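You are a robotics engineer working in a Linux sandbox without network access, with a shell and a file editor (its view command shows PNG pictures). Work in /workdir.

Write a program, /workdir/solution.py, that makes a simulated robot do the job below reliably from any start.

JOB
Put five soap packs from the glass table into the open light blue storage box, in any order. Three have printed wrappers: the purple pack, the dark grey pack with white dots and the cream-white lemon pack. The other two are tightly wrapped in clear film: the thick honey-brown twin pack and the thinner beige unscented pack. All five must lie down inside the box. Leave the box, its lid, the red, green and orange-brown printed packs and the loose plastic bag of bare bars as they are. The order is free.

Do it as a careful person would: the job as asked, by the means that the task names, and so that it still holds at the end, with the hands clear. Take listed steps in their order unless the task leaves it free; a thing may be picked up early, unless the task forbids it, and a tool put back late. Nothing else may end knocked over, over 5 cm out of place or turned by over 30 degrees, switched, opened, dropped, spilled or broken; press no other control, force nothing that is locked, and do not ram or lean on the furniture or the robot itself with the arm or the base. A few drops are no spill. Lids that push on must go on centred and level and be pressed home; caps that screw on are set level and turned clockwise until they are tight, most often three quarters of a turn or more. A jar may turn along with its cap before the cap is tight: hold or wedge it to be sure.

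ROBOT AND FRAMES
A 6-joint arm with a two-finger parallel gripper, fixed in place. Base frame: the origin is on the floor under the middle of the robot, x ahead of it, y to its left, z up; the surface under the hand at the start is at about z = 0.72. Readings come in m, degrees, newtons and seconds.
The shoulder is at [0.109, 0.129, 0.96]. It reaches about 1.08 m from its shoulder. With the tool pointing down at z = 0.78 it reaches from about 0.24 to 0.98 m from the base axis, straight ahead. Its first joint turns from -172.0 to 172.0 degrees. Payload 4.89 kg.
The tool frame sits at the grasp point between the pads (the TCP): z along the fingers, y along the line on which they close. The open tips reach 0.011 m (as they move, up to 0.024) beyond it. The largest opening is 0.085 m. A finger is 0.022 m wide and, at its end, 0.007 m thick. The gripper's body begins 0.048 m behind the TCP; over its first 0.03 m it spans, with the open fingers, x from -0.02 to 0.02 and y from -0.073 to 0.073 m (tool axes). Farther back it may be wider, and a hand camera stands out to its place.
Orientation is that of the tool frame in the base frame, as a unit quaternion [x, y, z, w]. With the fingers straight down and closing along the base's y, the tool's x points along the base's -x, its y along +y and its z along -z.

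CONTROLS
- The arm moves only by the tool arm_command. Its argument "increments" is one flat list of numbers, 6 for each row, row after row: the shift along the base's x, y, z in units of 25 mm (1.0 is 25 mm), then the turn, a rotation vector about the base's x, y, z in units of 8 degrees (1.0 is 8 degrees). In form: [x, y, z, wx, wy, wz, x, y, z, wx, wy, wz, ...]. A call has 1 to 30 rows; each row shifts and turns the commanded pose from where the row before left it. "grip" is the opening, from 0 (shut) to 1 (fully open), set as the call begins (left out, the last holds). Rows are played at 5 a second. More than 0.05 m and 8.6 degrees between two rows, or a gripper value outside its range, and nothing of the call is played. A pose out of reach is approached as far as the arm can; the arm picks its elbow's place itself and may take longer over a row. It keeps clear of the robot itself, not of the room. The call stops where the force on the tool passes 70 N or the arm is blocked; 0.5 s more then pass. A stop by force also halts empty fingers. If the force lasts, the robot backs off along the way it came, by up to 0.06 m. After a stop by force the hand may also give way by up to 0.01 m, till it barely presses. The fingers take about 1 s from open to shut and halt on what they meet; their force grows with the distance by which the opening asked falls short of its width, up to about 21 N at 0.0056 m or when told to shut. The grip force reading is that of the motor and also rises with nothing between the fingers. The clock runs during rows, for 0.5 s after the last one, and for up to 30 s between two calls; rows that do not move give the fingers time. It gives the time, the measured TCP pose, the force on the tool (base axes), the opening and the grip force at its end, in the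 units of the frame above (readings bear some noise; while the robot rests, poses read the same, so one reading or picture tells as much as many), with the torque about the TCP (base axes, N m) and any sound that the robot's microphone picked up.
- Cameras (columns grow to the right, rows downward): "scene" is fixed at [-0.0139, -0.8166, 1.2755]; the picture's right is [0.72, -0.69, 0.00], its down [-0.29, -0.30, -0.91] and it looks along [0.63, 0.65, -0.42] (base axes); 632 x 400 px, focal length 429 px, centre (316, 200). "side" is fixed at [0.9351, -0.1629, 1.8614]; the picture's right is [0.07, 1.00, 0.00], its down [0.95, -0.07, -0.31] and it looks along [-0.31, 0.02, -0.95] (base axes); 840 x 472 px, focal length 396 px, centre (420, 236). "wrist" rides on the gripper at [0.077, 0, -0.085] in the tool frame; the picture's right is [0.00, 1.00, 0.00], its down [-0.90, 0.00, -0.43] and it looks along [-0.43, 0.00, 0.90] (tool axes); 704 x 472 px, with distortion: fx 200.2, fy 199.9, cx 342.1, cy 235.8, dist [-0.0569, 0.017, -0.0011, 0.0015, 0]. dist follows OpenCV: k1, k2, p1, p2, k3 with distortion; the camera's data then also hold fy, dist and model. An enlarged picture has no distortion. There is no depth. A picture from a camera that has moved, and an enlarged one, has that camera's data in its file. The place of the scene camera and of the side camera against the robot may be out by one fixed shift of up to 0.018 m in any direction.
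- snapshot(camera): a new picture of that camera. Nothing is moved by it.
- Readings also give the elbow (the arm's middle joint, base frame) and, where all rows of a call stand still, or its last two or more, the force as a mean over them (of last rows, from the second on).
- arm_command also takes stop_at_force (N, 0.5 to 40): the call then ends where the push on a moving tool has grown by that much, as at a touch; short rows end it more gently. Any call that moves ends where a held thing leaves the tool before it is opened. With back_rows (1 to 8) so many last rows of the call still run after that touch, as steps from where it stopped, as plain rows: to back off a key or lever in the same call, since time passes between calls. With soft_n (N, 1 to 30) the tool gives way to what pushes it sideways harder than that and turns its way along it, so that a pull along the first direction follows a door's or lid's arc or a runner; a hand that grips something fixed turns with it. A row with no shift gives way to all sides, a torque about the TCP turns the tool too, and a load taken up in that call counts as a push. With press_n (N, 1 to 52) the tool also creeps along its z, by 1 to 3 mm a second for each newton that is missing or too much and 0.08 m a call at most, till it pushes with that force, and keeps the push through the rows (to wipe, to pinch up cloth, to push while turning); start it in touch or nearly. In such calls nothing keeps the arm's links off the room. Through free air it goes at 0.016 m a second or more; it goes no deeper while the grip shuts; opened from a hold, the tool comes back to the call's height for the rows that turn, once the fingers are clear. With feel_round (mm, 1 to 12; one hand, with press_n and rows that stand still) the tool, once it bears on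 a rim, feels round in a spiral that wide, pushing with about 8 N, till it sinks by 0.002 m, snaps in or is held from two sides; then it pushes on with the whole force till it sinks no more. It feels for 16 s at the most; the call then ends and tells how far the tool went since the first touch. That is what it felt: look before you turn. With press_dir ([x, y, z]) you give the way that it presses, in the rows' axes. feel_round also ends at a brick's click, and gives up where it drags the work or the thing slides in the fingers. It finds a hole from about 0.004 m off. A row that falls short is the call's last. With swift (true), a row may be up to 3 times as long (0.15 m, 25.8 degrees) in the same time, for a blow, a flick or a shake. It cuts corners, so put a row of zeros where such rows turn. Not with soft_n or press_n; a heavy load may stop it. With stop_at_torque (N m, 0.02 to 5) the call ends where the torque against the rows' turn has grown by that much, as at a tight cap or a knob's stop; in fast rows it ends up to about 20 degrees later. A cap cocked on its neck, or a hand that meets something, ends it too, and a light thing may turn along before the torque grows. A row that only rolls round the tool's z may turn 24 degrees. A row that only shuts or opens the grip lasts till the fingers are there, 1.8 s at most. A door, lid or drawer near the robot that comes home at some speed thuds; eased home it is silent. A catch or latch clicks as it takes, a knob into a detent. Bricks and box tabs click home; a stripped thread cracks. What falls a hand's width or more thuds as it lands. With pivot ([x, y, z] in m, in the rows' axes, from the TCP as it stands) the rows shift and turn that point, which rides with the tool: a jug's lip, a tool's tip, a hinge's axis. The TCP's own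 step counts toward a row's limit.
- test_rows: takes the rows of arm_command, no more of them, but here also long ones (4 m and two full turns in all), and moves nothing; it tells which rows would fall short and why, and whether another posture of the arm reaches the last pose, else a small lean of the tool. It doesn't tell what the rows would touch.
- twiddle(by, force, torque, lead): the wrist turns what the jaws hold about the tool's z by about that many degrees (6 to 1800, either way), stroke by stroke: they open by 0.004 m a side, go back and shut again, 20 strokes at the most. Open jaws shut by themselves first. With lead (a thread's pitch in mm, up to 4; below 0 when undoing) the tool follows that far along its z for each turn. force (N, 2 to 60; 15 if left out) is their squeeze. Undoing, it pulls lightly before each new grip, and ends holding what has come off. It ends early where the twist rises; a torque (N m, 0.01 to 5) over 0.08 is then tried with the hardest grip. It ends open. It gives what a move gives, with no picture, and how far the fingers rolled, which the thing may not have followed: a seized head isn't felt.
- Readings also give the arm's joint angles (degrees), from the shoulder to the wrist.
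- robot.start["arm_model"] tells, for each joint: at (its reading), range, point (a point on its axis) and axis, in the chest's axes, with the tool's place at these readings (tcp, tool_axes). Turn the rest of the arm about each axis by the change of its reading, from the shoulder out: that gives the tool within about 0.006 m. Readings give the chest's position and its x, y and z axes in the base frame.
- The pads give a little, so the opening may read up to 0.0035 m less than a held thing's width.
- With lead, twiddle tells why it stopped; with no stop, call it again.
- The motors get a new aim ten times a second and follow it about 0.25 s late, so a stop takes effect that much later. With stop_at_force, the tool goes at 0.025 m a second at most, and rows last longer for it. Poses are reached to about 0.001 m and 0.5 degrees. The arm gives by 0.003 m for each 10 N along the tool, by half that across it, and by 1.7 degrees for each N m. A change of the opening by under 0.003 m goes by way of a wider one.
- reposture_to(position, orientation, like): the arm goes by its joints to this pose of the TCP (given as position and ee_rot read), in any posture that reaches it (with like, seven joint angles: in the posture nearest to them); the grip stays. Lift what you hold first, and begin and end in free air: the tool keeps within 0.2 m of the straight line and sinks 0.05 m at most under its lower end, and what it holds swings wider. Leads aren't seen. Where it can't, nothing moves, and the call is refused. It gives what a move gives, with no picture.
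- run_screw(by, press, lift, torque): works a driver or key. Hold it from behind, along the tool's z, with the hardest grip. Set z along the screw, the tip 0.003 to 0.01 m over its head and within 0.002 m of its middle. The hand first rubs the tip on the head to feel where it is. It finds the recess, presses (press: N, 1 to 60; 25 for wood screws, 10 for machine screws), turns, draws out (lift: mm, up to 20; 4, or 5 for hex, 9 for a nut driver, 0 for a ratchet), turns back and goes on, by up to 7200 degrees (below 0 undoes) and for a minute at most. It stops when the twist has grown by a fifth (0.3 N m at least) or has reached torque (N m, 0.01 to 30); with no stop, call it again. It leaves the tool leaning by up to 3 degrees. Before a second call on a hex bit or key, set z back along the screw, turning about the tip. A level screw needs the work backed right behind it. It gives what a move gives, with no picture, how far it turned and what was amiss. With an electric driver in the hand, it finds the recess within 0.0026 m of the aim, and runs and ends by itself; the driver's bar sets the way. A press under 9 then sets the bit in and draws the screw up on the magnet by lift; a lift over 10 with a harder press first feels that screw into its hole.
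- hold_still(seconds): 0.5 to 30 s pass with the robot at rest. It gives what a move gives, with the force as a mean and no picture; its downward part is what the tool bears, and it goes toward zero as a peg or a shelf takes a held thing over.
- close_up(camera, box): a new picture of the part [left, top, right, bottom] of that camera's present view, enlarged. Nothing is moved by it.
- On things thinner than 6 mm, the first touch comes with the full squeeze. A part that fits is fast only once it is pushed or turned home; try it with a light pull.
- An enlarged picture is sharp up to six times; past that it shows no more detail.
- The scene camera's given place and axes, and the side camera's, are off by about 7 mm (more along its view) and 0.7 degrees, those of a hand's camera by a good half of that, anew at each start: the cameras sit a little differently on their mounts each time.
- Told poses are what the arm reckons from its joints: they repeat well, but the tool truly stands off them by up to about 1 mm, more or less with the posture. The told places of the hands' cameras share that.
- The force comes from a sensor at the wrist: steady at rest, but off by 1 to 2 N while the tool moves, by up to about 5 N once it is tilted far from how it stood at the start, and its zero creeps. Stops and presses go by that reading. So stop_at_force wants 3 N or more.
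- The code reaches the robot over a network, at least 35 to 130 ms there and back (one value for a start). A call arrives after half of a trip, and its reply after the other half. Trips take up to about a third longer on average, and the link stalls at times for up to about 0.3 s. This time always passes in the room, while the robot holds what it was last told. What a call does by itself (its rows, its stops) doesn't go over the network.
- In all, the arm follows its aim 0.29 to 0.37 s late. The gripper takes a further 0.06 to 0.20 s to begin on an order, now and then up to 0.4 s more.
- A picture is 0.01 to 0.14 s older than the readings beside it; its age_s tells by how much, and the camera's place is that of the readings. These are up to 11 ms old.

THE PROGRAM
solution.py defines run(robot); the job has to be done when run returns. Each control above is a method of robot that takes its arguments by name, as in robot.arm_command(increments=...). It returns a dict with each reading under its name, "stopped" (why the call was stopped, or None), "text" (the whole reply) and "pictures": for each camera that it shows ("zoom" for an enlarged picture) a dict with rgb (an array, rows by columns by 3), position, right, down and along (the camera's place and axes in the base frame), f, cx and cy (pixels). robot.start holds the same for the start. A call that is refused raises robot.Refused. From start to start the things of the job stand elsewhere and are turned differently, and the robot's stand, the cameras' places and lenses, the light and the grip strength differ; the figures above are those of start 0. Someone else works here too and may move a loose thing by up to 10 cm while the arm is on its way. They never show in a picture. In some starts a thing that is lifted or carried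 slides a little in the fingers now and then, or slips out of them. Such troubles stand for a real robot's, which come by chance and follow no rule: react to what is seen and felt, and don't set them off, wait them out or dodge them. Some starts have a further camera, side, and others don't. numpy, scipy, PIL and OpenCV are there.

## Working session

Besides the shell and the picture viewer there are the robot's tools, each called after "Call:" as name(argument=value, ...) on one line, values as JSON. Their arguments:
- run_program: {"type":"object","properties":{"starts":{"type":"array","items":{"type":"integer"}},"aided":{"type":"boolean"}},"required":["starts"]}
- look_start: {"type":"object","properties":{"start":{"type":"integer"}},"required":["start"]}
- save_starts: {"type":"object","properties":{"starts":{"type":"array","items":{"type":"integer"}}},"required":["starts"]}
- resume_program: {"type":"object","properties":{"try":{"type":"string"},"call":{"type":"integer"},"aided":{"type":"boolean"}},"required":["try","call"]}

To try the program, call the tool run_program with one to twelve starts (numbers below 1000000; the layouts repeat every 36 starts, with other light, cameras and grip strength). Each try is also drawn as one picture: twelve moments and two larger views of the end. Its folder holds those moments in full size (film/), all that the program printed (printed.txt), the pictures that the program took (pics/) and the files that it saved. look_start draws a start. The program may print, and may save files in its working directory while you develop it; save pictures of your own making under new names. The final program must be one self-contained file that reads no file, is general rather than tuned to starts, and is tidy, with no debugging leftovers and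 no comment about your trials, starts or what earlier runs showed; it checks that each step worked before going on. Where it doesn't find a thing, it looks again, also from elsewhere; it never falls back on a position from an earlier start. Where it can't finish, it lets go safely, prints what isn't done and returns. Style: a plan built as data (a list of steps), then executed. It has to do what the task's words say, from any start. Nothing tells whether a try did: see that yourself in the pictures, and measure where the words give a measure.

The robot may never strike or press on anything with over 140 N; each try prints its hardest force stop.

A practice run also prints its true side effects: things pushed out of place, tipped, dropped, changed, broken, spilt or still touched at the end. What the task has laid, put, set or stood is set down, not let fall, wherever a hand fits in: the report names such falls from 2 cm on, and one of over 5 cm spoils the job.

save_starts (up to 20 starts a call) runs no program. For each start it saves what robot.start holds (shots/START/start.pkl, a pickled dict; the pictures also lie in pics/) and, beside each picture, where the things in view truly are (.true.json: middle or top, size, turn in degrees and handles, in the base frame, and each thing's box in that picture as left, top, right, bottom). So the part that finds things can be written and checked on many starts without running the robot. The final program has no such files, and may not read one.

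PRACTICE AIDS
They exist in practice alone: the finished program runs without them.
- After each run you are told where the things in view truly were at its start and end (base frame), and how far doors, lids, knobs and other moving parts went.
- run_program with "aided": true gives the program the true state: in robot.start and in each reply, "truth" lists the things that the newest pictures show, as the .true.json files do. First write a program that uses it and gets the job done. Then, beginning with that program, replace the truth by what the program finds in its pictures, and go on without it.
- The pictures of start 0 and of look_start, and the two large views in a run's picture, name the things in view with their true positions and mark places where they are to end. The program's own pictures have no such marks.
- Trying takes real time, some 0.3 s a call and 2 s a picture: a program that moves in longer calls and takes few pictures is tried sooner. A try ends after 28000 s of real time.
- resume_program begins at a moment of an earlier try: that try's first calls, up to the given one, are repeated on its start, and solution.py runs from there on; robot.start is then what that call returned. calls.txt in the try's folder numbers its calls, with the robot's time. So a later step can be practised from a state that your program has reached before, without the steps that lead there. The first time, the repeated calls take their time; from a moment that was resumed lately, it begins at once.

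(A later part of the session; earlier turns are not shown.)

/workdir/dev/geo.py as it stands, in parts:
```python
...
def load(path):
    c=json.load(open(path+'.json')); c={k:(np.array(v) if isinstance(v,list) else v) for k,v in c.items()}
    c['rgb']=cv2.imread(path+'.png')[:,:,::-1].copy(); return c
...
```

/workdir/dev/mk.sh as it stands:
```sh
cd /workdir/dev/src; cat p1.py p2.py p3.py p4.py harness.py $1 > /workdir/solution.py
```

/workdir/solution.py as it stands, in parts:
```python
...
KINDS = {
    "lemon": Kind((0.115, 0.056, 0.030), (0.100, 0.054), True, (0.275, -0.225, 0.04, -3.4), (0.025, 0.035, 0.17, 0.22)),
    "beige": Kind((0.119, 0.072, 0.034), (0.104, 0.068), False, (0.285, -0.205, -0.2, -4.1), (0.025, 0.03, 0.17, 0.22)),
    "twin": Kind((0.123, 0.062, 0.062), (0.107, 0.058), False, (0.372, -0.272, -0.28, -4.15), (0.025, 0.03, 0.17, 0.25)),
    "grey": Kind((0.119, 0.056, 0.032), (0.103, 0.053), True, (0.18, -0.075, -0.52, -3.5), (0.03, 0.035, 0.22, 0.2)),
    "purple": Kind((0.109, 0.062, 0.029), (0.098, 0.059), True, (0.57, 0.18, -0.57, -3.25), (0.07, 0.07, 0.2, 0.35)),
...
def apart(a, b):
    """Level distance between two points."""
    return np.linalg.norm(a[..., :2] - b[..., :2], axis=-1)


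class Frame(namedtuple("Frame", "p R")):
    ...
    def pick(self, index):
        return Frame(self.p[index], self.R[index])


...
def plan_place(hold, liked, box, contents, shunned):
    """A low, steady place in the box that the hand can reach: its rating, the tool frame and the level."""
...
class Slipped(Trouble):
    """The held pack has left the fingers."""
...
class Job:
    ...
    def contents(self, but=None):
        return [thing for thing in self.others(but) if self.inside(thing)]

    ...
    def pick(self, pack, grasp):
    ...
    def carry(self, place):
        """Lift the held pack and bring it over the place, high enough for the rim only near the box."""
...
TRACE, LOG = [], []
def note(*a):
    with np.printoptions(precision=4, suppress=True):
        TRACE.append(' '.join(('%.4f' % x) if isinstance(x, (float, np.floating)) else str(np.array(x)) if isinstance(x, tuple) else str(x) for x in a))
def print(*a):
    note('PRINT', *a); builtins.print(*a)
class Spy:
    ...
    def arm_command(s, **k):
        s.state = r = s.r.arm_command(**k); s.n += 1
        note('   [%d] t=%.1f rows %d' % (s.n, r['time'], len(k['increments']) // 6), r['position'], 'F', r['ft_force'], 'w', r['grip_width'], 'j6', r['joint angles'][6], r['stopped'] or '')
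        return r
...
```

Call:
run_program(starts=[121,122,123,124,125,126,127,128,129,130,131,132])

```text
start 121: the program ran to its end; ended at 286 s after 149 calls; force stops 0; side effects: none; picture: runs/009_start121/film.png
truly, at the start (base frame, m): twin soap pack middle [0.52, -0.418, 0.751], turned -98.0 degrees; storage box middle [1.003, -0.23, 0.795], turned -65.0 degrees; soap pack middle [0.503, -0.012, 0.735], turned 157.0 degrees; soap pack middle [0.548, -0.219, 0.736], turned -6.0 degrees; soap pack middle [0.683, -0.268, 0.737], turned 91.0 degrees; soap pack middle [0.557, -0.563, 0.735], turned -41.0 degrees
truly, at the end (base frame, m): twin soap pack middle [0.98, -0.181, 0.789], turned -155.0 degrees; storage box middle [1.003, -0.23, 0.795], turned -65.0 degrees; soap pack middle [1.003, -0.231, 0.738], turned 25.0 degrees; soap pack middle [1.013, -0.259, 0.806], turned 25.0 degrees; soap pack middle [1.018, -0.256, 0.773], turned 26.0 degrees; soap pack middle [0.978, -0.178, 0.834], turned 25.0 degrees; soap pack middle [0.748, -0.188, 0.737], turned -66.0 degrees; soap pack middle [0.829, -0.134, 0.742], turned -77.0 degrees; blue box left latch middle [0.937, -0.089, 0.831], turned to 168.0 degrees (shut 0.0, open 168.0); soap pack middle [0.776, -0.305, 0.735], turned -86.0 degrees; soap pack middle [0.845, -0.275, 0.737], turned -89.0 degrees
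truly, parts that move: blue box left latch turns from 0 (shut) to 168 (open) degrees: 168 at the start, 168 to 168 on the way, 168 at the end; blue box right latch turns from 0 (shut) to 168 (open) degrees: 168 at the start, 168 to 168 on the way, 168 at the end; lid carry handle turns from 0 (shut) to 90 (open) degrees: -0 at the start, -0 to -0 on the way, -0 at the end
beige pack: it is no longer where it was measured
All five packs lie in the box.

start 122: the program ran to its end; ended at 272 s after 140 calls; force stops 0; side effects: none; picture: runs/009_start122/film.png
truly, at the start (base frame, m): twin soap pack middle [0.637, -0.351, 0.751], turned -124.0 degrees; storage box middle [0.953, -0.18, 0.795], turned -65.0 degrees; soap pack middle [0.647, 0.119, 0.735], turned 101.0 degrees; soap pack middle [0.504, -0.105, 0.736], turned 139.0 degrees; soap pack middle [0.633, -0.218, 0.737], turned 91.0 degrees; soap pack middle [0.583, -0.513, 0.735], turned -92.0 degrees
truly, at the end (base frame, m): twin soap pack middle [0.927, -0.124, 0.789], turned -155.0 degrees; storage box middle [0.953, -0.18, 0.795], turned -65.0 degrees; soap pack middle [0.953, -0.179, 0.738], turned 25.0 degrees; soap pack middle [0.967, -0.207, 0.806], turned 25.0 degrees; soap pack middle [0.967, -0.206, 0.773], turned 25.0 degrees; soap pack middle [0.929, -0.127, 0.834], turned -156.0 degrees; soap pack middle [0.698, -0.138, 0.737], turned -66.0 degrees; blue box left latch middle [0.887, -0.039, 0.831], turned to 168.0 degrees (shut 0.0, open 168.0); soap pack middle [0.779, -0.084, 0.742], turned -77.0 degrees; soap pack middle [0.726, -0.255, 0.735], turned -86.0 degrees; soap pack middle [0.795, -0.225, 0.737], turned -89.0 degrees; soap pack middle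 [0.922, -0.112, 0.74], turned 24.0 degrees; soap pack middle [0.805, -0.355, 0.74], turned -100.0 degrees
truly, parts that move: blue box left latch turns from 0 (shut) to 168 (open) degrees: 168 at the start, 168 to 168 on the way, 168 at the end; lid carry handle turns from 0 (shut) to 90 (open) degrees: -0 at the start, -0 to -0 on the way, -0 at the end; blue box right latch turns from 0 (shut) to 168 (open) degrees: 168 at the start, 168 to 168 on the way, 168 at the end
All five packs lie in the box.

start 123: the program ran to its end; ended at 307 s after 155 calls; force stops 0; side effects: none; picture: runs/009_start123/film.png
truly, at the start (base frame, m): twin soap pack middle [0.574, -0.408, 0.751], turned 73.0 degrees; storage box middle [0.903, -0.18, 0.795], turned -65.0 degrees; soap pack middle [0.791, 0.132, 0.735], turned -118.0 degrees; soap pack middle [0.33, -0.095, 0.736], turned 175.0 degrees; soap pack middle [0.583, -0.217, 0.737], turned 91.0 degrees; soap pack middle [0.305, -0.496, 0.734], turned 100.0 degrees; blue box left latch middle [0.837, -0.039, 0.831], turned to 168.0 degrees (shut 0.0, open 168.0)
truly, at the end (base frame, m): twin soap pack middle [0.875, -0.125, 0.789], turned 25.0 degrees; storage box middle [0.903, -0.18, 0.795], turned -65.0 degrees; soap pack middle [0.902, -0.179, 0.738], turned -155.0 degrees; soap pack middle [0.915, -0.207, 0.806], turned 25.0 degrees; soap pack middle [0.915, -0.207, 0.773], turned 25.0 degrees; soap pack middle [0.877, -0.128, 0.834], turned 24.0 degrees; soap pack middle [0.648, -0.138, 0.737], turned -66.0 degrees; soap pack middle [0.676, -0.255, 0.735], turned -86.0 degrees; soap pack middle [0.745, -0.225, 0.737], turned -89.0 degrees; blue box left latch middle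 [0.837, -0.039, 0.831], turned to 168.0 degrees (shut 0.0, open 168.0); soap pack middle [0.729, -0.083, 0.742], turned -77.0 degrees; soap pack middle [0.755, -0.355, 0.74], turned -100.0 degrees; soap pack middle [0.872, -0.112, 0.74], turned 24.0 degrees; blue box right latch middle [0.969, -0.321, 0.831], turned to 168.0 degrees (shut 0.0, open 168.0)
truly, parts that move: blue box left latch turns from 0 (shut) to 168 (open) degrees: 168 at the start, 168 to 168 on the way, 168 at the end; blue box right latch turns from 0 (shut) to 168 (open) degrees: 168 at the start, 168 to 168 on the way, 168 at the end; lid carry handle turns from 0 (shut) to 90 (open) degrees: -0 at the start, -0 to -0 on the way, -0 at the end
lemon pack: it is no longer where it was measured
All five packs lie in the box.

start 124: the program ran to its end; ended at 288 s after 149 calls; force stops 0; side effects: none; picture: runs/009_start124/film.png
truly, at the start (base frame, m): twin soap pack middle [0.587, -0.401, 0.751], turned -124.0 degrees; storage box middle [0.903, -0.23, 0.795], turned -65.0 degrees; soap pack middle [0.448, 0.028, 0.735], turned -96.0 degrees; soap pack middle [0.37, -0.145, 0.736], turned 118.0 degrees; soap pack middle [0.583, -0.268, 0.737], turned 91.0 degrees; soap pack middle [0.36, -0.679, 0.734], turned 14.0 degrees
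truly, at the end (base frame, m): twin soap pack middle [0.877, -0.176, 0.789], turned -155.0 degrees; storage box middle [0.903, -0.23, 0.795], turned -65.0 degrees; soap pack middle [0.901, -0.229, 0.738], turned -155.0 degrees; soap pack middle [0.918, -0.257, 0.806], turned 24.0 degrees; soap pack middle [0.915, -0.257, 0.773], turned 25.0 degrees; soap pack middle [0.878, -0.177, 0.834], turned 25.0 degrees; blue box left latch middle [0.837, -0.089, 0.831], turned to 168.0 degrees (shut 0.0, open 168.0); soap pack middle [0.648, -0.188, 0.737], turned -66.0 degrees; soap pack middle [0.729, -0.134, 0.742], turned -77.0 degrees; soap pack middle [0.676, -0.305, 0.735], turned -86.0 degrees; soap pack middle [0.745, -0.275, 0.737], turned -89.0 degrees; soap pack middle [0.872, -0.162, 0.74], turned 24.0 degrees; soap pack middle [0.755, -0.405, 0.74], turned -100.0 degrees
truly, parts that move: blue box left latch turns from 0 (shut) to 168 (open) degrees: 168 at the start, 168 to 168 on the way, 168 at the end; blue box right latch turns from 0 (shut) to 168 (open) degrees: 168 at the start, 168 to 168 on the way, 168 at the end; lid carry handle turns from 0 (shut) to 90 (open) degrees: -0 at the start, -0 to -0 on the way, -0 at the end
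lemon pack: it is no longer where it was measured
All five packs lie in the box.

start 125: the program ran to its end; ended at 336 s after 186 calls; force stops 0; side effects: none; picture: runs/009_start125/film.png
truly, at the start (base frame, m): twin soap pack middle [0.687, -0.401, 0.751], turned -124.0 degrees; storage box middle [1.003, -0.23, 0.795], turned -65.0 degrees; soap pack middle [0.456, -0.013, 0.735], turned -16.0 degrees; soap pack middle [0.572, -0.3, 0.736], turned -89.0 degrees; soap pack middle [0.683, -0.267, 0.737], turned 91.0 degrees; soap pack middle [0.435, -0.571, 0.734], turned 129.0 degrees
truly, at the end (base frame, m): twin soap pack middle [0.977, -0.178, 0.789], turned -155.0 degrees; storage box middle [1.003, -0.23, 0.795], turned -65.0 degrees; soap pack middle [1.004, -0.231, 0.738], turned -155.0 degrees; soap pack middle [1.015, -0.256, 0.806], turned -155.0 degrees; soap pack middle [1.017, -0.257, 0.774], turned 25.0 degrees; soap pack middle [0.977, -0.176, 0.834], turned -155.0 degrees; soap pack middle [0.748, -0.188, 0.737], turned -66.0 degrees; soap pack middle [0.829, -0.133, 0.742], turned -77.0 degrees; blue box left latch middle [0.937, -0.089, 0.831], turned to 168.0 degrees (shut 0.0, open 168.0); soap pack middle [0.776, -0.305, 0.735], turned -86.0 degrees; soap pack middle [0.845, -0.275, 0.737], turned -89.0 degrees
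truly, parts that move: blue box left latch turns from 0 (shut) to 168 (open) degrees: 168 at the start, 168 to 168 on the way, 168 at the end; lid carry handle turns from 0 (shut) to 90 (open) degrees: -0 at the start, -0 to -0 on the way, -0 at the end
purple pack: it slipped out of the fingers
purple pack: it slipped out of the fingers
purple pack: it slipped out of the fingers
All five packs lie in the box.

start 126: the program ran to its end; ended at 336 s after 178 calls; force stops 0; side effects: none; picture: runs/009_start126/film.png
truly, at the start (base frame, m): twin soap pack middle [0.609, -0.443, 0.751], turned 61.0 degrees; storage box middle [0.953, -0.18, 0.795], turned -65.0 degrees; soap pack middle [0.63, 0.226, 0.735], turned 113.0 degrees; soap pack middle [0.364, -0.121, 0.736], turned -101.0 degrees; soap pack middle [0.633, -0.217, 0.737], turned 91.0 degrees; soap pack middle [0.444, -0.316, 0.734], turned -4.0 degrees; soap pack middle [0.698, -0.138, 0.737], turned -66.0 degrees; blue box left latch middle [0.887, -0.039, 0.831], turned to 168.0 degrees (shut 0.0, open 168.0)
truly, at the end (base frame, m): twin soap pack middle [0.927, -0.124, 0.789], turned 25.0 degrees; storage box middle [0.953, -0.18, 0.795], turned -65.0 degrees; soap pack middle [0.953, -0.179, 0.738], turned 25.0 degrees; soap pack middle [0.966, -0.207, 0.806], turned -155.0 degrees; soap pack middle [0.965, -0.206, 0.773], turned 25.0 degrees; soap pack middle [0.928, -0.128, 0.834], turned 25.0 degrees; soap pack middle [0.698, -0.138, 0.737], turned -66.0 degrees; blue box left latch middle [0.887, -0.039, 0.831], turned to 168.0 degrees (shut 0.0, open 168.0); soap pack middle [0.779, -0.083, 0.742], turned -77.0 degrees; soap pack middle [0.729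, -0.254, 0.735], turned -85.0 degrees; soap pack middle [0.795, -0.225, 0.737], turned -89.0 degrees; soap pack middle [0.921, -0.111, 0.74], turned 24.0 degrees; soap pack middle [0.805, -0.355, 0.74], turned -100.0 degrees
truly, parts that move: blue box left latch turns from 0 (shut) to 168 (open) degrees: 168 at the start, 168 to 168 on the way, 168 at the end; blue box right latch turns from 0 (shut) to 168 (open) degrees: 168 at the start, 168 to 168 on the way, 168 at the end; lid carry handle turns from 0 (shut) to 90 (open) degrees: -0 at the start, -0 to -0 on the way, -0 at the end
beige pack: it is no longer where it was measured
beige pack: it slipped out of the fingers
purple pack: it slipped out of the fingers
All five packs lie in the box.

start 127: the program ran to its end; ended at 272 s after 135 calls; force stops 0; side effects: none; picture: runs/009_start127/film.png
truly, at the start (base frame, m): twin soap pack middle [0.655, -0.396, 0.751], turned -36.0 degrees; storage box middle [0.953, -0.18, 0.795], turned -65.0 degrees; soap pack middle [0.678, 0.182, 0.735], turned -79.0 degrees; soap pack middle [0.504, -0.294, 0.736], turned 171.0 degrees; soap pack middle [0.479, -0.119, 0.737], turned 106.0 degrees; soap pack middle [0.376, -0.484, 0.734], turned 45.0 degrees; soap pack middle [0.698, -0.138, 0.737], turned -66.0 degrees; soap pack middle [0.726, -0.255, 0.735], turned -86.0 degrees; soap pack middle [0.779, -0.084, 0.742], turned -77.0 degrees
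truly, at the end (base frame, m): twin soap pack middle [0.924, -0.126, 0.789], turned -155.0 degrees; storage box middle [0.953, -0.18, 0.795], turned -65.0 degrees; soap pack middle [0.953, -0.178, 0.738], turned -155.0 degrees; soap pack middle [0.965, -0.206, 0.807], turned -155.0 degrees; soap pack middle [0.964, -0.206, 0.773], turned 25.0 degrees; soap pack middle [0.927, -0.127, 0.834], turned 25.0 degrees; soap pack middle [0.698, -0.138, 0.737], turned -66.0 degrees; blue box left latch middle [0.887, -0.039, 0.831], turned to 168.0 degrees (shut 0.0, open 168.0); soap pack middle [0.779, -0.084, 0.742], turned -77.0 degrees; soap pack middle [0.726, -0.255, 0.735], turned -86.0 degrees; soap pack middle [0.795, -0.225, 0.737], turned -89.0 degrees; soap pack middle [0.922, -0.112, 0.74], turned 24.0 degrees; soap pack middle [0.805, -0.355, 0.74], turned -100.0 degrees
truly, parts that move: blue box left latch turns from 0 (shut) to 168 (open) degrees: 168 at the start, 168 to 168 on the way, 168 at the end; blue box right latch turns from 0 (shut) to 168 (open) degrees: 168 at the start, 168 to 168 on the way, 168 at the end; lid carry handle turns from 0 (shut) to 90 (open) degrees: -0 at the start, -0 to -0 on the way, -0 at the end
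All five packs lie in the box.

start 128: the program ran to its end; ended at 281 s after 138 calls; force stops 0; side effects: none; picture: runs/009_start128/film.png
truly, at the start (base frame, m): twin soap pack middle [0.627, -0.433, 0.751], turned -161.0 degrees; storage box middle [0.903, -0.23, 0.795], turned -65.0 degrees; soap pack middle [0.373, 0.032, 0.735], turned -121.0 degrees; soap pack middle [0.326, -0.225, 0.736], turned 52.0 degrees; soap pack middle [0.583, -0.268, 0.737], turned 91.0 degrees; soap pack middle [0.314, -0.583, 0.734], turned 98.0 degrees
truly, at the end (base frame, m): twin soap pack middle [0.877, -0.177, 0.789], turned -155.0 degrees; storage box middle [0.903, -0.23, 0.795], turned -65.0 degrees; soap pack middle [0.902, -0.23, 0.738], turned 25.0 degrees; soap pack middle [0.916, -0.257, 0.806], turned 25.0 degrees; soap pack middle [0.915, -0.256, 0.773], turned 25.0 degrees; soap pack middle [0.878, -0.176, 0.834], turned 25.0 degrees; blue box left latch middle [0.837, -0.089, 0.831], turned to 168.0 degrees (shut 0.0, open 168.0); soap pack middle [0.648, -0.188, 0.737], turned -66.0 degrees; soap pack middle [0.729, -0.134, 0.742], turned -77.0 degrees; soap pack middle [0.676, -0.305, 0.735], turned -86.0 degrees; soap pack middle [0.745, -0.275, 0.737], turned -89.0 degrees; soap pack middle [0.872, -0.163, 0.74], turned 24.0 degrees; soap pack middle [0.755, -0.405, 0.74], turned -100.0 degrees
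truly, parts that move: blue box left latch turns from 0 (shut) to 168 (open) degrees: 168 at the start, 168 to 168 on the way, 168 at the end; lid carry handle turns from 0 (shut) to 90 (open) degrees: -0 at the start, -0 to -0 on the way, -0 at the end; blue box right latch turns from 0 (shut) to 168 (open) degrees: 168 at the start, 168 to 168 on the way, 168 at the end
All five packs lie in the box.

start 129: the program ran to its end; ended at 275 s after 139 calls; force stops 0; side effects: none; picture: runs/009_start129/film.png
truly, at the start (base frame, m): twin soap pack middle [0.487, -0.52, 0.751], turned 94.0 degrees; storage box middle [0.953, -0.18, 0.795], turned -65.0 degrees; soap pack middle [0.637, 0.115, 0.735], turned 71.0 degrees; soap pack middle [0.408, -0.149, 0.736], turned -104.0 degrees; soap pack middle [0.633, -0.218, 0.737], turned 91.0 degrees; soap pack middle [0.468, -0.361, 0.734], turned -18.0 degrees
truly, at the end (base frame, m): twin soap pack middle [0.924, -0.125, 0.789], turned 25.0 degrees; storage box middle [0.953, -0.18, 0.795], turned -65.0 degrees; soap pack middle [0.952, -0.18, 0.738], turned 25.0 degrees; soap pack middle [0.964, -0.206, 0.806], turned -155.0 degrees; soap pack middle [0.965, -0.207, 0.773], turned 25.0 degrees; soap pack middle [0.929, -0.127, 0.834], turned 25.0 degrees; soap pack middle [0.698, -0.138, 0.737], turned -66.0 degrees; blue box left latch middle [0.887, -0.039, 0.831], turned to 168.0 degrees (shut 0.0, open 168.0); soap pack middle [0.779, -0.084, 0.742], turned -77.0 degrees; soap pack middle [0.726, -0.255, 0.735], turned -86.0 degrees; soap pack middle [0.795, -0.225, 0.737], turned -89.0 degrees; soap pack middle [0.922, -0.112, 0.74], turned 24.0 degrees; soap pack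 middle [0.805, -0.355, 0.74], turned -100.0 degrees
truly, parts that move: blue box left latch turns from 0 (shut) to 168 (open) degrees: 168 at the start, 168 to 168 on the way, 168 at the end; blue box right latch turns from 0 (shut) to 168 (open) degrees: 168 at the start, 168 to 168 on the way, 168 at the end; lid carry handle turns from 0 (shut) to 90 (open) degrees: -0 at the start, -0 to -0 on the way, -0 at the end
All five packs lie in the box.

start 130: the program ran to its end; ended at 314 s after 158 calls; force stops 0; side effects: none; picture: runs/009_start130/film.png
truly, at the start (base frame, m): twin soap pack middle [0.674, -0.568, 0.751], turned -104.0 degrees; storage box middle [1.003, -0.23, 0.795], turned -65.0 degrees; soap pack middle [0.767, 0.04, 0.735], turned 123.0 degrees; soap pack middle [0.535, -0.036, 0.736], turned 133.0 degrees; soap pack middle [0.492, -0.26, 0.737], turned 112.0 degrees; soap pack middle [0.561, -0.548, 0.734], turned -101.0 degrees
truly, at the end (base frame, m): twin soap pack middle [0.98, -0.179, 0.789], turned -155.0 degrees; storage box middle [1.003, -0.23, 0.795], turned -65.0 degrees; soap pack middle [1.003, -0.231, 0.738], turned 25.0 degrees; soap pack middle [1.012, -0.258, 0.806], turned 25.0 degrees; soap pack middle [1.016, -0.258, 0.773], turned 25.0 degrees; soap pack middle [0.977, -0.178, 0.834], turned -155.0 degrees; soap pack middle [0.748, -0.188, 0.737], turned -66.0 degrees; soap pack middle [0.829, -0.134, 0.742], turned -77.0 degrees; blue box left latch middle [0.937, -0.089, 0.831], turned to 168.0 degrees (shut 0.0, open 168.0); soap pack middle [0.776, -0.305, 0.735], turned -86.0 degrees; soap pack middle [0.845, -0.275, 0.737], turned -89.0 degrees
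truly, parts that move: blue box left latch turns from 0 (shut) to 168 (open) degrees: 168 at the start, 168 to 168 on the way, 168 at the end; blue box right latch turns from 0 (shut) to 168 (open) degrees: 168 at the start, 168 to 168 on the way, 168 at the end; lid carry handle turns from 0 (shut) to 90 (open) degrees: -0 at the start, -0 to -0 on the way, -0 at the end
lemon pack: it slipped out of the fingers
All five packs lie in the box.

start 131: the program ran to its end; ended at 314 s after 153 calls; force stops 0; side effects: none; picture: runs/009_start131/film.png
truly, at the start (base frame, m): twin soap pack middle [0.523, -0.514, 0.751], turned 53.0 degrees; storage box middle [1.003, -0.28, 0.795], turned -65.0 degrees; soap pack middle [0.896, 0.095, 0.735], turned 108.0 degrees; soap pack middle [0.472, -0.313, 0.736], turned 20.0 degrees; soap pack middle [0.683, -0.317, 0.737], turned 91.0 degrees; soap pack middle [0.649, -0.603, 0.734], turned 74.0 degrees
truly, at the end (base frame, m): twin soap pack middle [0.977, -0.228, 0.789], turned 25.0 degrees; storage box middle [1.003, -0.28, 0.795], turned -65.0 degrees; soap pack middle [1.002, -0.283, 0.738], turned 25.0 degrees; soap pack middle [1.015, -0.308, 0.807], turned 26.0 degrees; soap pack middle [1.017, -0.306, 0.773], turned 26.0 degrees; soap pack middle [0.978, -0.228, 0.834], turned 26.0 degrees; soap pack middle [0.748, -0.238, 0.737], turned -66.0 degrees; soap pack middle [0.829, -0.183, 0.742], turned -77.0 degrees; blue box left latch middle [0.937, -0.139, 0.831], turned to 168.0 degrees (shut 0.0, open 168.0); soap pack middle [0.776, -0.355, 0.735], turned -86.0 degrees; soap pack middle [0.845, -0.325, 0.737], turned -89.0 degrees
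truly, parts that move: blue box left latch turns from 0 (shut) to 168 (open) degrees: 168 at the start, 168 to 168 on the way, 168 at the end; lid carry handle turns from 0 (shut) to 90 (open) degrees: -0 at the start, -0 to -0 on the way, -0 at the end; blue box right latch turns from 0 (shut) to 168 (open) degrees: 168 at the start, 168 to 168 on the way, 168 at the end
twin pack: it is no longer where it was measured
All five packs lie in the box.

start 132: the program ran to its end; ended at 356 s after 170 calls; force stops 0; side effects: none; picture: runs/009_start132/film.png
truly, at the start (base frame, m): twin soap pack middle [0.59, -0.565, 0.751], turned -90.0 degrees; storage box middle [0.953, -0.23, 0.795], turned -65.0 degrees; soap pack middle [0.431, -0.114, 0.735], turned 38.0 degrees; soap pack middle [0.49, -0.382, 0.736], turned -169.0 degrees; soap pack middle [0.633, -0.268, 0.737], turned 91.0 degrees; soap pack middle [0.453, -0.65, 0.734], turned -69.0 degrees
truly, at the end (base frame, m): twin soap pack middle [0.926, -0.176, 0.789], turned -156.0 degrees; storage box middle [0.953, -0.23, 0.795], turned -65.0 degrees; soap pack middle [0.951, -0.228, 0.738], turned 25.0 degrees; soap pack middle [0.965, -0.255, 0.806], turned -155.0 degrees; soap pack middle [0.964, -0.257, 0.773], turned -155.0 degrees; soap pack middle [0.928, -0.176, 0.834], turned -155.0 degrees; soap pack middle [0.698, -0.188, 0.737], turned -66.0 degrees; blue box left latch middle [0.887, -0.089, 0.831], turned to 168.0 degrees (shut 0.0, open 168.0); soap pack middle [0.779, -0.134, 0.742], turned -77.0 degrees; soap pack middle [0.726, -0.305, 0.735], turned -86.0 degrees; soap pack middle [0.795, -0.275, 0.737], turned -89.0 degrees; soap pack middle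 [0.919, -0.157, 0.74], turned 24.0 degrees
truly, parts that move: blue box left latch turns from 0 (shut) to 168 (open) degrees: 168 at the start, 168 to 168 on the way, 168 at the end; lid carry handle turns from 0 (shut) to 90 (open) degrees: -0 at the start, -0 to -0 on the way, -0 at the end; blue box right latch turns from 0 (shut) to 168 (open) degrees: 168 at the start, 168 to 168 on the way, 168 at the end
lemon pack: it is no longer where it was measured
beige pack: it slipped out of the fingers
All five packs lie in the box.
```

```bash
cd /workdir/dev; cat > src/drop.py <<'E'


# ======== deliberate drops, for practising the recovery
DROPPED, RNG = {}, []
_put = Job.put_in_box
def _drop(self, liked):
    arm, name = self.arm, self.arm.hold.pack.name
    if not RNG: RNG.append(np.random.default_rng(int(arm.robot.start['pictures']['wrist']['rgb'].sum())))
    rng = RNG[0]
    if DROPPED.get(name, 0) >= 1 or rng.random() < 0.25: return _put(self, liked)
    DROPPED[name] = DROPPED.get(name, 0) + 1
    value, place, level = plan_place(arm.hold, liked, self.box, self.contents(name), self.shunned)
    route = arm.route(place); far = rng.choice([0, 0.03, 0.06, 0.09, 0.12, 0.16, 0.2, 0.24, 0.28, 0.32]) + rng.uniform(0, .02)
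    k = np.argmax(apart(route.p, place.p) <= far)
    self.carry(route.pick(k))
    print('DEV drop', name, round(far, 3))
    arm.state = arm.robot.arm_command(increments=[0] * 18, grip=1.0)
    raise Slipped('dropped on purpose')
Job.put_in_box = _drop
_ex = Job.examine
def _examine(self, guess):
    pack = _ex(self, guess)
    tr = [t for t in LOG[-1]['truth'] or [] if tuple(t.get('size', ())) == KINDS[guess.name].size]
    LOG[-1]['result'] = (guess.name, tuple(guess.frame), None if pack is None else tuple(pack.frame))
    note('EXAMINE', guess.name, None if pack is None else (pack.frame.p, ), None if pack is None else pack.tilt, 'TRUTH', [(t['centre'], t.get('tilt')) for t in tr])
    return pack
Job.examine = _examine
E
sh mk.sh drop.py; python3 -m py_compile ../solution.py; python3 - <<'E'
import pickle
L=pickle.load(open('/workdir/runs/006_start42/log.pkl','rb')); print(L[10]['truth'][:2])
E
```

```text
[{'name': 'twin soap pack', 'centre': [0.572, -0.451, 0.751], 'size': [0.123, 0.062, 0.062], 'yaw': 104.0, 'tilt': 0, 'foot_top_z': [0.72, 0.782]}, {'name': 'storage box', 'centre': [0.903, -0.23, 0.795], 'size': [0.322, 0.19, 0.15], 'yaw': -65.0, 'tilt': 0, 'foot_top_z': [0.72, 0.87]}]
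```

Call:
run_program(starts=[140,141,142,143,144,145,146,148], aided=true)

```text
start 140: the program ran to its end; ended at 442 s after 224 calls; force stops 0; side effects: soap lemon was dropped, not set down; soap clear was dropped, not set down; soap pack was let fall 14 cm into its place; soap pack was let fall 15 cm into its place; picture: runs/010_start140/film.png
truly, at the start (base frame, m): twin soap pack middle [0.676, -0.454, 0.751], turned 103.0 degrees; storage box middle [1.003, -0.23, 0.795], turned -65.0 degrees; soap pack middle [0.755, 0.118, 0.735], turned -98.0 degrees; soap pack middle [0.432, -0.322, 0.736], turned -14.0 degrees; soap pack middle [0.646, -0.274, 0.737], turned -89.0 degrees; soap pack middle [0.534, -0.622, 0.734], turned 160.0 degrees
truly, at the end (base frame, m): twin soap pack middle [0.978, -0.178, 0.819], turned 25.0 degrees; storage box middle [1.003, -0.23, 0.795], turned -65.0 degrees; soap pack middle [0.985, -0.174, 0.773], turned -158.0 degrees; soap pack middle [1.025, -0.276, 0.808], turned -155.0 degrees; soap pack middle [1.029, -0.28, 0.775], turned -154.0 degrees; soap pack middle [1.015, -0.273, 0.838], turned -155.0 degrees; soap pack middle [0.748, -0.188, 0.737], turned -66.0 degrees; blue box left latch middle [0.938, -0.088, 0.831], turned to 168.0 degrees (shut 0.0, open 168.0); soap pack middle [0.829, -0.134, 0.742], turned -77.0 degrees; soap pack middle [0.776, -0.305, 0.735], turned -86.0 degrees; soap pack middle [0.845, -0.275, 0.737], turned -89.0 degrees
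truly, parts that move: blue box right latch turns from 0 (shut) to 168 (open) degrees: 168 at the start, 168 to 168 on the way, 168 at the end; blue box left latch turns from 0 (shut) to 168 (open) degrees: 168 at the start, 168 to 168 on the way, 168 at the end; lid carry handle turns from 0 (shut) to 90 (open) degrees: -0 at the start, -0 to -0 on the way, -0 at the end
DEV drop lemon 0.125
lemon pack: dropped on purpose
DEV drop beige 0.038
beige pack: dropped on purpose
DEV drop grey 0.32
grey pack: dropped on purpose
All five packs lie in the box.

start 141: the program ran to its end; ended at 615 s after 323 calls; force stops 0; side effects: soap clear was dropped, not set down; soap pack was let fall 7 cm into its place; picture: runs/010_start141/film.png
truly, at the start (base frame, m): twin soap pack middle [0.637, -0.401, 0.751], turned -124.0 degrees; storage box middle [0.953, -0.23, 0.795], turned -65.0 degrees; soap pack middle [0.815, 0.083, 0.735], turned -143.0 degrees; soap pack middle [0.455, -0.195, 0.736], turned -122.0 degrees; soap pack middle [0.633, -0.267, 0.737], turned 91.0 degrees; soap pack middle [0.533, -0.412, 0.735], turned 90.0 degrees
truly, at the end (base frame, m): twin soap pack middle [0.929, -0.176, 0.789], turned -155.0 degrees; storage box middle [0.955, -0.235, 0.795], turned -65.0 degrees; soap pack middle [0.951, -0.23, 0.738], turned 25.0 degrees; soap pack middle [0.965, -0.257, 0.806], turned 25.0 degrees; soap pack middle [0.966, -0.258, 0.773], turned 25.0 degrees; soap pack middle [0.928, -0.178, 0.834], turned 25.0 degrees; soap pack middle [0.697, -0.186, 0.737], turned -66.0 degrees; blue box left latch middle [0.891, -0.093, 0.831], turned to 168.0 degrees (shut 0.0, open 168.0); soap pack middle [0.775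, -0.135, 0.742], turned -72.0 degrees; soap pack middle [0.726, -0.305, 0.735], turned -87.0 degrees; soap pack middle [0.795, -0.275, 0.737], turned -89.0 degrees; soap pack middle [0.924, -0.166, 0.74], turned 24.0 degrees
truly, parts that move: blue box left latch turns from 0 (shut) to 168 (open) degrees: 168 at the start, 168 to 168 on the way, 168 at the end; lid carry handle turns from 0 (shut) to 90 (open) degrees: -0 at the start, -0 to -0 on the way, -0 at the end; blue box right latch turns from 0 (shut) to 168 (open) degrees: 167.9 at the start, 167.9 to 167.9 on the way, 167.9 at the end
lemon pack: it is no longer where it was measured
DEV drop lemon 0.175
lemon pack: dropped on purpose
lemon pack: the fingers met something on the way down
lemon pack: the fingers met something on the way down
lemon pack: the fingers met something on the way down
DEV drop beige 0.045
beige pack: dropped on purpose
DEV drop twin 0.213
twin pack: dropped on purpose
DEV drop grey 0.289
grey pack: dropped on purpose
purple pack: it slipped out of the fingers
purple pack: it slipped out of the fingers
purple pack: it slipped out of the fingers
All five packs lie in the box.

start 142: the program ran to its end; ended at 609 s after 294 calls; force stops 0; side effects: soap blue was dropped, not set down; soap pack was let fall 5 cm into its place; picture: runs/010_start142/film.png
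truly, at the start (base frame, m): twin soap pack middle [0.658, -0.435, 0.751], turned 22.0 degrees; storage box middle [0.953, -0.23, 0.795], turned -65.0 degrees; soap pack middle [0.498, 0.034, 0.735], turned 16.0 degrees; soap pack middle [0.43, -0.122, 0.736], turned 120.0 degrees; soap pack middle [0.451, -0.374, 0.737], turned -49.0 degrees; soap pack middle [0.51, -0.692, 0.735], turned 3.0 degrees; soap pack middle [0.698, -0.188, 0.737], turned -66.0 degrees; soap pack middle [0.779, -0.134, 0.742], turned -77.0 degrees; soap pack middle [0.726, -0.305, 0.735], turned -86.0 degrees; blue box left latch middle [0.887, -0.089, 0.831], turned to 168.0 degrees (shut 0.0, open 168.0); soap pack middle [0.795, -0.275, 0.737], turned -89.0 degrees
truly, at the end (base frame, m): twin soap pack middle [0.92, -0.156, 0.799], turned 25.0 degrees; storage box middle [0.955, -0.229, 0.795], turned -64.0 degrees; soap pack middle [0.954, -0.228, 0.738], turned 25.0 degrees; soap pack middle [0.955, -0.217, 0.769], turned 23.0 degrees; soap pack middle [0.984, -0.287, 0.775], turned 25.0 degrees; soap pack middle [0.949, -0.226, 0.799], turned -156.0 degrees; blue box left latch middle [0.888, -0.089, 0.831], turned to 167.9 degrees (shut 0.0, open 168.0); soap pack middle [0.698, -0.188, 0.737], turned -66.0 degrees; soap pack middle [0.779, -0.134, 0.742], turned -77.0 degrees; soap pack middle [0.726, -0.305, 0.735], turned -86.0 degrees; soap pack middle [0.792, -0.272, 0.737], turned -90.0 degrees; soap pack middle [0.921, -0.16, 0.74], turned 25.0 degrees
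truly, parts that move: blue box left latch turns from 0 (shut) to 168 (open) degrees: 168 at the start, 167.9 to 168 on the way, 167.9 at the end; lid carry handle turns from 0 (shut) to 90 (open) degrees: -0 at the start, -0 to -0 on the way, -0 at the end; blue box right latch turns from 0 (shut) to 168 (open) degrees: 168 at the start, 168 to 168 on the way, 168 at the end
DEV drop beige 0.124
beige pack: dropped on purpose
DEV drop grey 0.101
grey pack: dropped on purpose
grey pack: the fingers did not close on it
grey pack: the fingers did not close on it
grey pack: there is no room for the fingers
DEV drop purple 0.108
purple pack: dropped on purpose
purple pack: it met something on its way into the box
All five packs lie in the box.

start 143: the program ran to its end; ended at 418 s after 239 calls; force stops 0; side effects: soap lemon was dropped, not set down; soap clear was dropped, not set down; soap rose was dropped, not set down; soap pack was let fall 18 cm into its place; soap pack was let fall 14 cm into its place; soap pack was let fall 13 cm into its place; picture: runs/010_start143/film.png
truly, at the start (base frame, m): twin soap pack middle [0.532, -0.401, 0.751], turned 37.0 degrees; storage box middle [1.003, -0.18, 0.795], turned -65.0 degrees; soap pack middle [0.78, 0.159, 0.735], turned -19.0 degrees; soap pack middle [0.564, 0.008, 0.736], turned -101.0 degrees; soap pack middle [0.683, -0.217, 0.737], turned 91.0 degrees; soap pack middle [0.671, -0.608, 0.734], turned -18.0 degrees
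truly, at the end (base frame, m): twin soap pack middle [0.977, -0.121, 0.789], turned 25.0 degrees; storage box middle [1.005, -0.179, 0.795], turned -66.0 degrees; soap pack middle [1.001, -0.187, 0.738], turned -152.0 degrees; soap pack middle [1.014, -0.196, 0.803], turned -155.0 degrees; soap pack middle [1.006, -0.184, 0.77], turned -155.0 degrees; soap pack middle [0.84, -0.447, 0.743], turned -14.0 degrees; soap pack middle [0.748, -0.138, 0.737], turned -66.0 degrees; soap pack middle [0.829, -0.083, 0.742], turned -77.0 degrees; blue box left latch middle [0.941, -0.037, 0.831], turned to 168.0 degrees (shut 0.0, open 168.0); soap pack middle [0.776, -0.255, 0.735], turned -86.0 degrees; soap pack middle [0.845, -0.225, 0.737], turned -89.0 degrees
truly, parts that move: blue box left latch turns from 0 (shut) to 168 (open) degrees: 168 at the start, 168 to 168 on the way, 168 at the end; lid carry handle turns from 0 (shut) to 90 (open) degrees: -0 at the start, -0 to -0 on the way, -0 at the end; blue box right latch turns from 0 (shut) to 168 (open) degrees: 168 at the start, 168 to 168 on the way, 168 at the end
DEV drop lemon 0.04
lemon pack: dropped on purpose
lemon pack: it slipped out of the fingers
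DEV drop beige 0.062
beige pack: dropped on purpose
twin pack: it slipped out of the fingers
DEV drop purple 0.338
purple pack: dropped on purpose
purple pack: there is no room for the fingers
purple pack: there is no room for the fingers
purple pack: there is no room for the fingers
purple pack: there is no room for the fingers
purple pack: there is no room for the fingers
purple pack: there is no room for the fingers
purple pack: there is no room for the fingers
purple pack: there is no room for the fingers
purple pack: there is no room for the fingers
purple pack: there is no room for the fingers
purple pack: there is no room for the fingers
purple pack: there is no room for the fingers
purple pack: there is no room for the fingers
Step stow failed: the purple pack could not be laid in the box.
Not done, not lying in the box: purple.

start 144: the program ran to its end; ended at 732 s after 349 calls; force stops 0; side effects: soap blue was dropped, not set down; soap clear was dropped, not set down; soap pack was let fall 16 cm into its place; soap pack was let fall 10 cm into its place; picture: runs/010_start144/film.png
truly, at the start (base frame, m): twin soap pack middle [0.579, -0.454, 0.751], turned 91.0 degrees; storage box middle [0.903, -0.18, 0.795], turned -65.0 degrees; soap pack middle [0.644, 0.168, 0.735], turned 111.0 degrees; soap pack middle [0.346, -0.076, 0.736], turned 68.0 degrees; soap pack middle [0.553, -0.28, 0.737], turned -21.0 degrees; soap pack middle [0.409, -0.456, 0.734], turned -169.0 degrees; soap pack middle [0.648, -0.138, 0.737], turned -66.0 degrees; soap pack middle [0.676, -0.255, 0.735], turned -86.0 degrees
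truly, at the end (base frame, m): twin soap pack middle [0.877, -0.124, 0.789], turned 25.0 degrees; storage box middle [0.903, -0.18, 0.795], turned -65.0 degrees; soap pack middle [0.932, -0.229, 0.773], turned 24.0 degrees; soap pack middle [0.833, -0.264, 0.751], turned -65.0 degrees; soap pack middle [0.924, -0.228, 0.805], turned 25.0 degrees; soap pack middle [0.874, -0.116, 0.834], turned -155.0 degrees; blue box left latch middle [0.837, -0.039, 0.831], turned to 168.0 degrees (shut 0.0, open 168.0); soap pack middle [0.648, -0.138, 0.737], turned -66.0 degrees; soap pack middle [0.729, -0.083, 0.742], turned -77.0 degrees; soap pack middle [0.676, -0.255, 0.735], turned -86.0 degrees; soap pack middle [0.745, -0.225, 0.737], turned -89.0 degrees; soap pack middle [0.873, -0.115, 0.74], turned 25.0 degrees; soap pack middle [0.755, -0.355, 0.74], turned -100.0 degrees
truly, parts that move: blue box left latch turns from 0 (shut) to 168 (open) degrees: 168 at the start, 168 to 168 on the way, 168 at the end; lid carry handle turns from 0 (shut) to 90 (open) degrees: -0 at the start, -0 to -0 on the way, -0 at the end; blue box right latch turns from 0 (shut) to 168 (open) degrees: 168 at the start, 168 to 168 on the way, 168 at the end
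DEV drop lemon 0.077
lemon pack: dropped on purpose
DEV drop beige 0.004
beige pack: dropped on purpose
grey pack: it is no longer where it was measured
DEV drop grey 0.137
grey pack: dropped on purpose
grey pack: it is no longer where it was measured
grey pack: it is no longer where it was measured
grey pack: it is no longer where it was measured
grey pack: the fingers did not close on it
grey pack: it is no longer where it was measured
grey pack: it is no longer where it was measured
grey pack: the fingers did not close on it
grey pack: it is no longer where it was measured
grey pack: it is no longer where it was measured
grey pack: there is no room for the fingers
grey pack: there is no room for the fingers
grey pack: it is no longer where it was measured
Step stow failed: the grey pack could not be laid in the box.
Not done, not lying in the box: grey.

start 145: the program ran to its end; ended at 415 s after 219 calls; force stops 0; side effects: none; picture: runs/010_start145/film.png
truly, at the start (base frame, m): twin soap pack middle [0.63, -0.51, 0.751], turned 94.0 degrees; storage box middle [1.003, -0.23, 0.795], turned -65.0 degrees; soap pack middle [0.845, 0.15, 0.735], turned 25.0 degrees; soap pack middle [0.404, -0.083, 0.736], turned -133.0 degrees; soap pack middle [0.683, -0.268, 0.737], turned 91.0 degrees; soap pack middle [0.442, -0.493, 0.734], turned -171.0 degrees
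truly, at the end (base frame, m): twin soap pack middle [0.982, -0.178, 0.789], turned -155.0 degrees; storage box middle [1.004, -0.23, 0.795], turned -65.0 degrees; soap pack middle [1.005, -0.231, 0.738], turned 25.0 degrees; soap pack middle [1.017, -0.258, 0.806], turned -155.0 degrees; soap pack middle [1.018, -0.272, 0.774], turned 20.0 degrees; soap pack middle [0.979, -0.176, 0.834], turned -155.0 degrees; soap pack middle [0.748, -0.188, 0.737], turned -66.0 degrees; soap pack middle [0.829, -0.134, 0.742], turned -77.0 degrees; blue box left latch middle [0.939, -0.088, 0.831], turned to 168.0 degrees (shut 0.0, open 168.0); soap pack middle [0.776, -0.305, 0.735], turned -86.0 degrees; soap pack middle [0.845, -0.275, 0.737], turned -89.0 degrees
truly, parts that move: blue box left latch turns from 0 (shut) to 168 (open) degrees: 168 at the start, 168 to 168 on the way, 168 at the end; lid carry handle turns from 0 (shut) to 90 (open) degrees: -0 at the start, -0 to -0 on the way, -0 at the end; blue box right latch turns from 0 (shut) to 168 (open) degrees: 168 at the start, 168 to 168 on the way, 168 at the end
DEV drop lemon 0.258
lemon pack: dropped on purpose
lemon pack: it slipped out of the fingers
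DEV drop beige 0.251
beige pack: dropped on purpose
DEV drop twin 0.035
twin pack: dropped on purpose
DEV drop purple 0.167
purple pack: dropped on purpose
All five packs lie in the box.

start 146: the program ran to its end; ended at 458 s after 249 calls; force stops 0; side effects: soap blue was dropped, not set down; soap rose was dropped, not set down; soap pack was let fall 10 cm into its place; soap pack was let fall 7 cm into its place; picture: runs/010_start146/film.png
truly, at the start (base frame, m): twin soap pack middle [0.456, -0.492, 0.751], turned 175.0 degrees; storage box middle [0.953, -0.23, 0.795], turned -65.0 degrees; soap pack middle [0.686, 0.128, 0.735], turned 1.0 degrees; soap pack middle [0.395, -0.087, 0.736], turned 39.0 degrees; soap pack middle [0.496, -0.199, 0.737], turned 0.0 degrees; soap pack middle [0.601, -0.648, 0.735], turned 158.0 degrees
truly, at the end (base frame, m): twin soap pack middle [0.928, -0.172, 0.789], turned -159.0 degrees; storage box middle [0.953, -0.23, 0.795], turned -65.0 degrees; soap pack middle [0.953, -0.228, 0.738], turned -155.0 degrees; soap pack middle [0.951, -0.241, 0.769], turned 21.0 degrees; soap pack middle [0.984, -0.297, 0.775], turned 21.0 degrees; soap pack middle [0.928, -0.177, 0.834], turned -154.0 degrees; soap pack middle [0.698, -0.188, 0.737], turned -67.0 degrees; soap pack middle [0.725, -0.301, 0.734], turned -84.0 degrees; soap pack middle [0.78, -0.133, 0.742], turned -76.0 degrees; blue box left latch middle [0.888, -0.088, 0.831], turned to 167.9 degrees (shut 0.0, open 168.0); soap pack middle [0.795, -0.275, 0.737], turned -89.0 degrees; soap pack middle [0.816, -0.407, 0.74], turned -97.0 degrees
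truly, parts that move: blue box left latch turns from 0 (shut) to 168 (open) degrees: 168 at the start, 167.9 to 168 on the way, 167.9 at the end; lid carry handle turns from 0 (shut) to 90 (open) degrees: -0 at the start, -0 to -0 on the way, -0 at the end; blue box right latch turns from 0 (shut) to 168 (open) degrees: 168 at the start, 168 to 168 on the way, 168 at the end
lemon pack: it is no longer where it was measured
DEV drop lemon 0.063
lemon pack: dropped on purpose
DEV drop beige 0.104
beige pack: dropped on purpose
DEV drop twin 0.297
twin pack: dropped on purpose
DEV drop grey 0.043
grey pack: dropped on purpose
grey pack: the fingers did not close on it
grey pack: the fingers did not close on it
grey pack: there is no room for the fingers
DEV drop purple 0.002
purple pack: dropped on purpose
All five packs lie in the box.

start 148: the program ran to its end; ended at 890 s after 471 calls; force stops 0; side effects: soap twin was dropped, not set down; twin soap pack was let fall 13 cm into its place; picture: runs/010_start148/film.png
truly, at the start (base frame, m): twin soap pack middle [0.391, -0.258, 0.751], turned 135.0 degrees; storage box middle [0.865, -0.553, 0.795], turned -110.0 degrees; soap pack middle [0.721, -0.012, 0.735], turned -176.0 degrees; soap pack middle [0.499, -0.015, 0.736], turned 34.0 degrees; soap pack middle [0.612, -0.354, 0.737], turned 46.0 degrees; soap pack middle [0.309, -0.367, 0.734], turned 61.0 degrees; soap pack middle [0.714, -0.343, 0.737], turned -111.0 degrees
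truly, at the end (base frame, m): twin soap pack middle [0.862, -0.556, 0.754], turned -19.0 degrees; storage box middle [0.866, -0.554, 0.795], turned -109.0 degrees; soap pack middle [0.893, -0.492, 0.773], turned -21.0 degrees; soap pack middle [0.864, -0.556, 0.813], turned -16.0 degrees; soap pack middle [0.89, -0.472, 0.805], turned -18.0 degrees; soap pack middle [0.505, -0.201, 0.734], turned 14.0 degrees; soap pack middle [0.714, -0.343, 0.737], turned -111.0 degrees; soap pack middle [0.653, -0.443, 0.735], turned -129.0 degrees; soap pack middle [0.721, -0.474, 0.737], turned -134.0 degrees; soap pack middle [0.81, -0.361, 0.742], turned -122.0 degrees; blue box left latch middle [0.918, -0.407, 0.831], turned to 167.9 degrees (shut 0.0, open 168.0); soap pack middle [0.637, -0.574, 0.74], turned -145.0 degrees
truly, parts that move: blue box left latch turns from 0 (shut) to 168 (open) degrees: 168 at the start, 167.9 to 168 on the way, 167.9 at the end; blue box right latch turns from 0 (shut) to 168 (open) degrees: 168 at the start, 167.9 to 168 on the way, 167.9 at the end; lid carry handle turns from 0 (shut) to 90 (open) degrees: -0 at the start, -0 to -0 on the way, -0 at the end
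DEV drop lemon 0.172
lemon pack: dropped on purpose
DEV drop beige 0.121
beige pack: dropped on purpose
DEV drop twin 0.071
twin pack: dropped on purpose
twin pack: there is no room for the fingers
twin pack: there is no room for the fingers
twin pack: there is no room for the fingers
DEV drop purple 0.245
purple pack: dropped on purpose
purple pack: it met something on its way into the box
purple pack: it met something on its way into the box
Step stow failed: the purple pack could not be laid in the box.
Not done, not lying in the box: purple.
```

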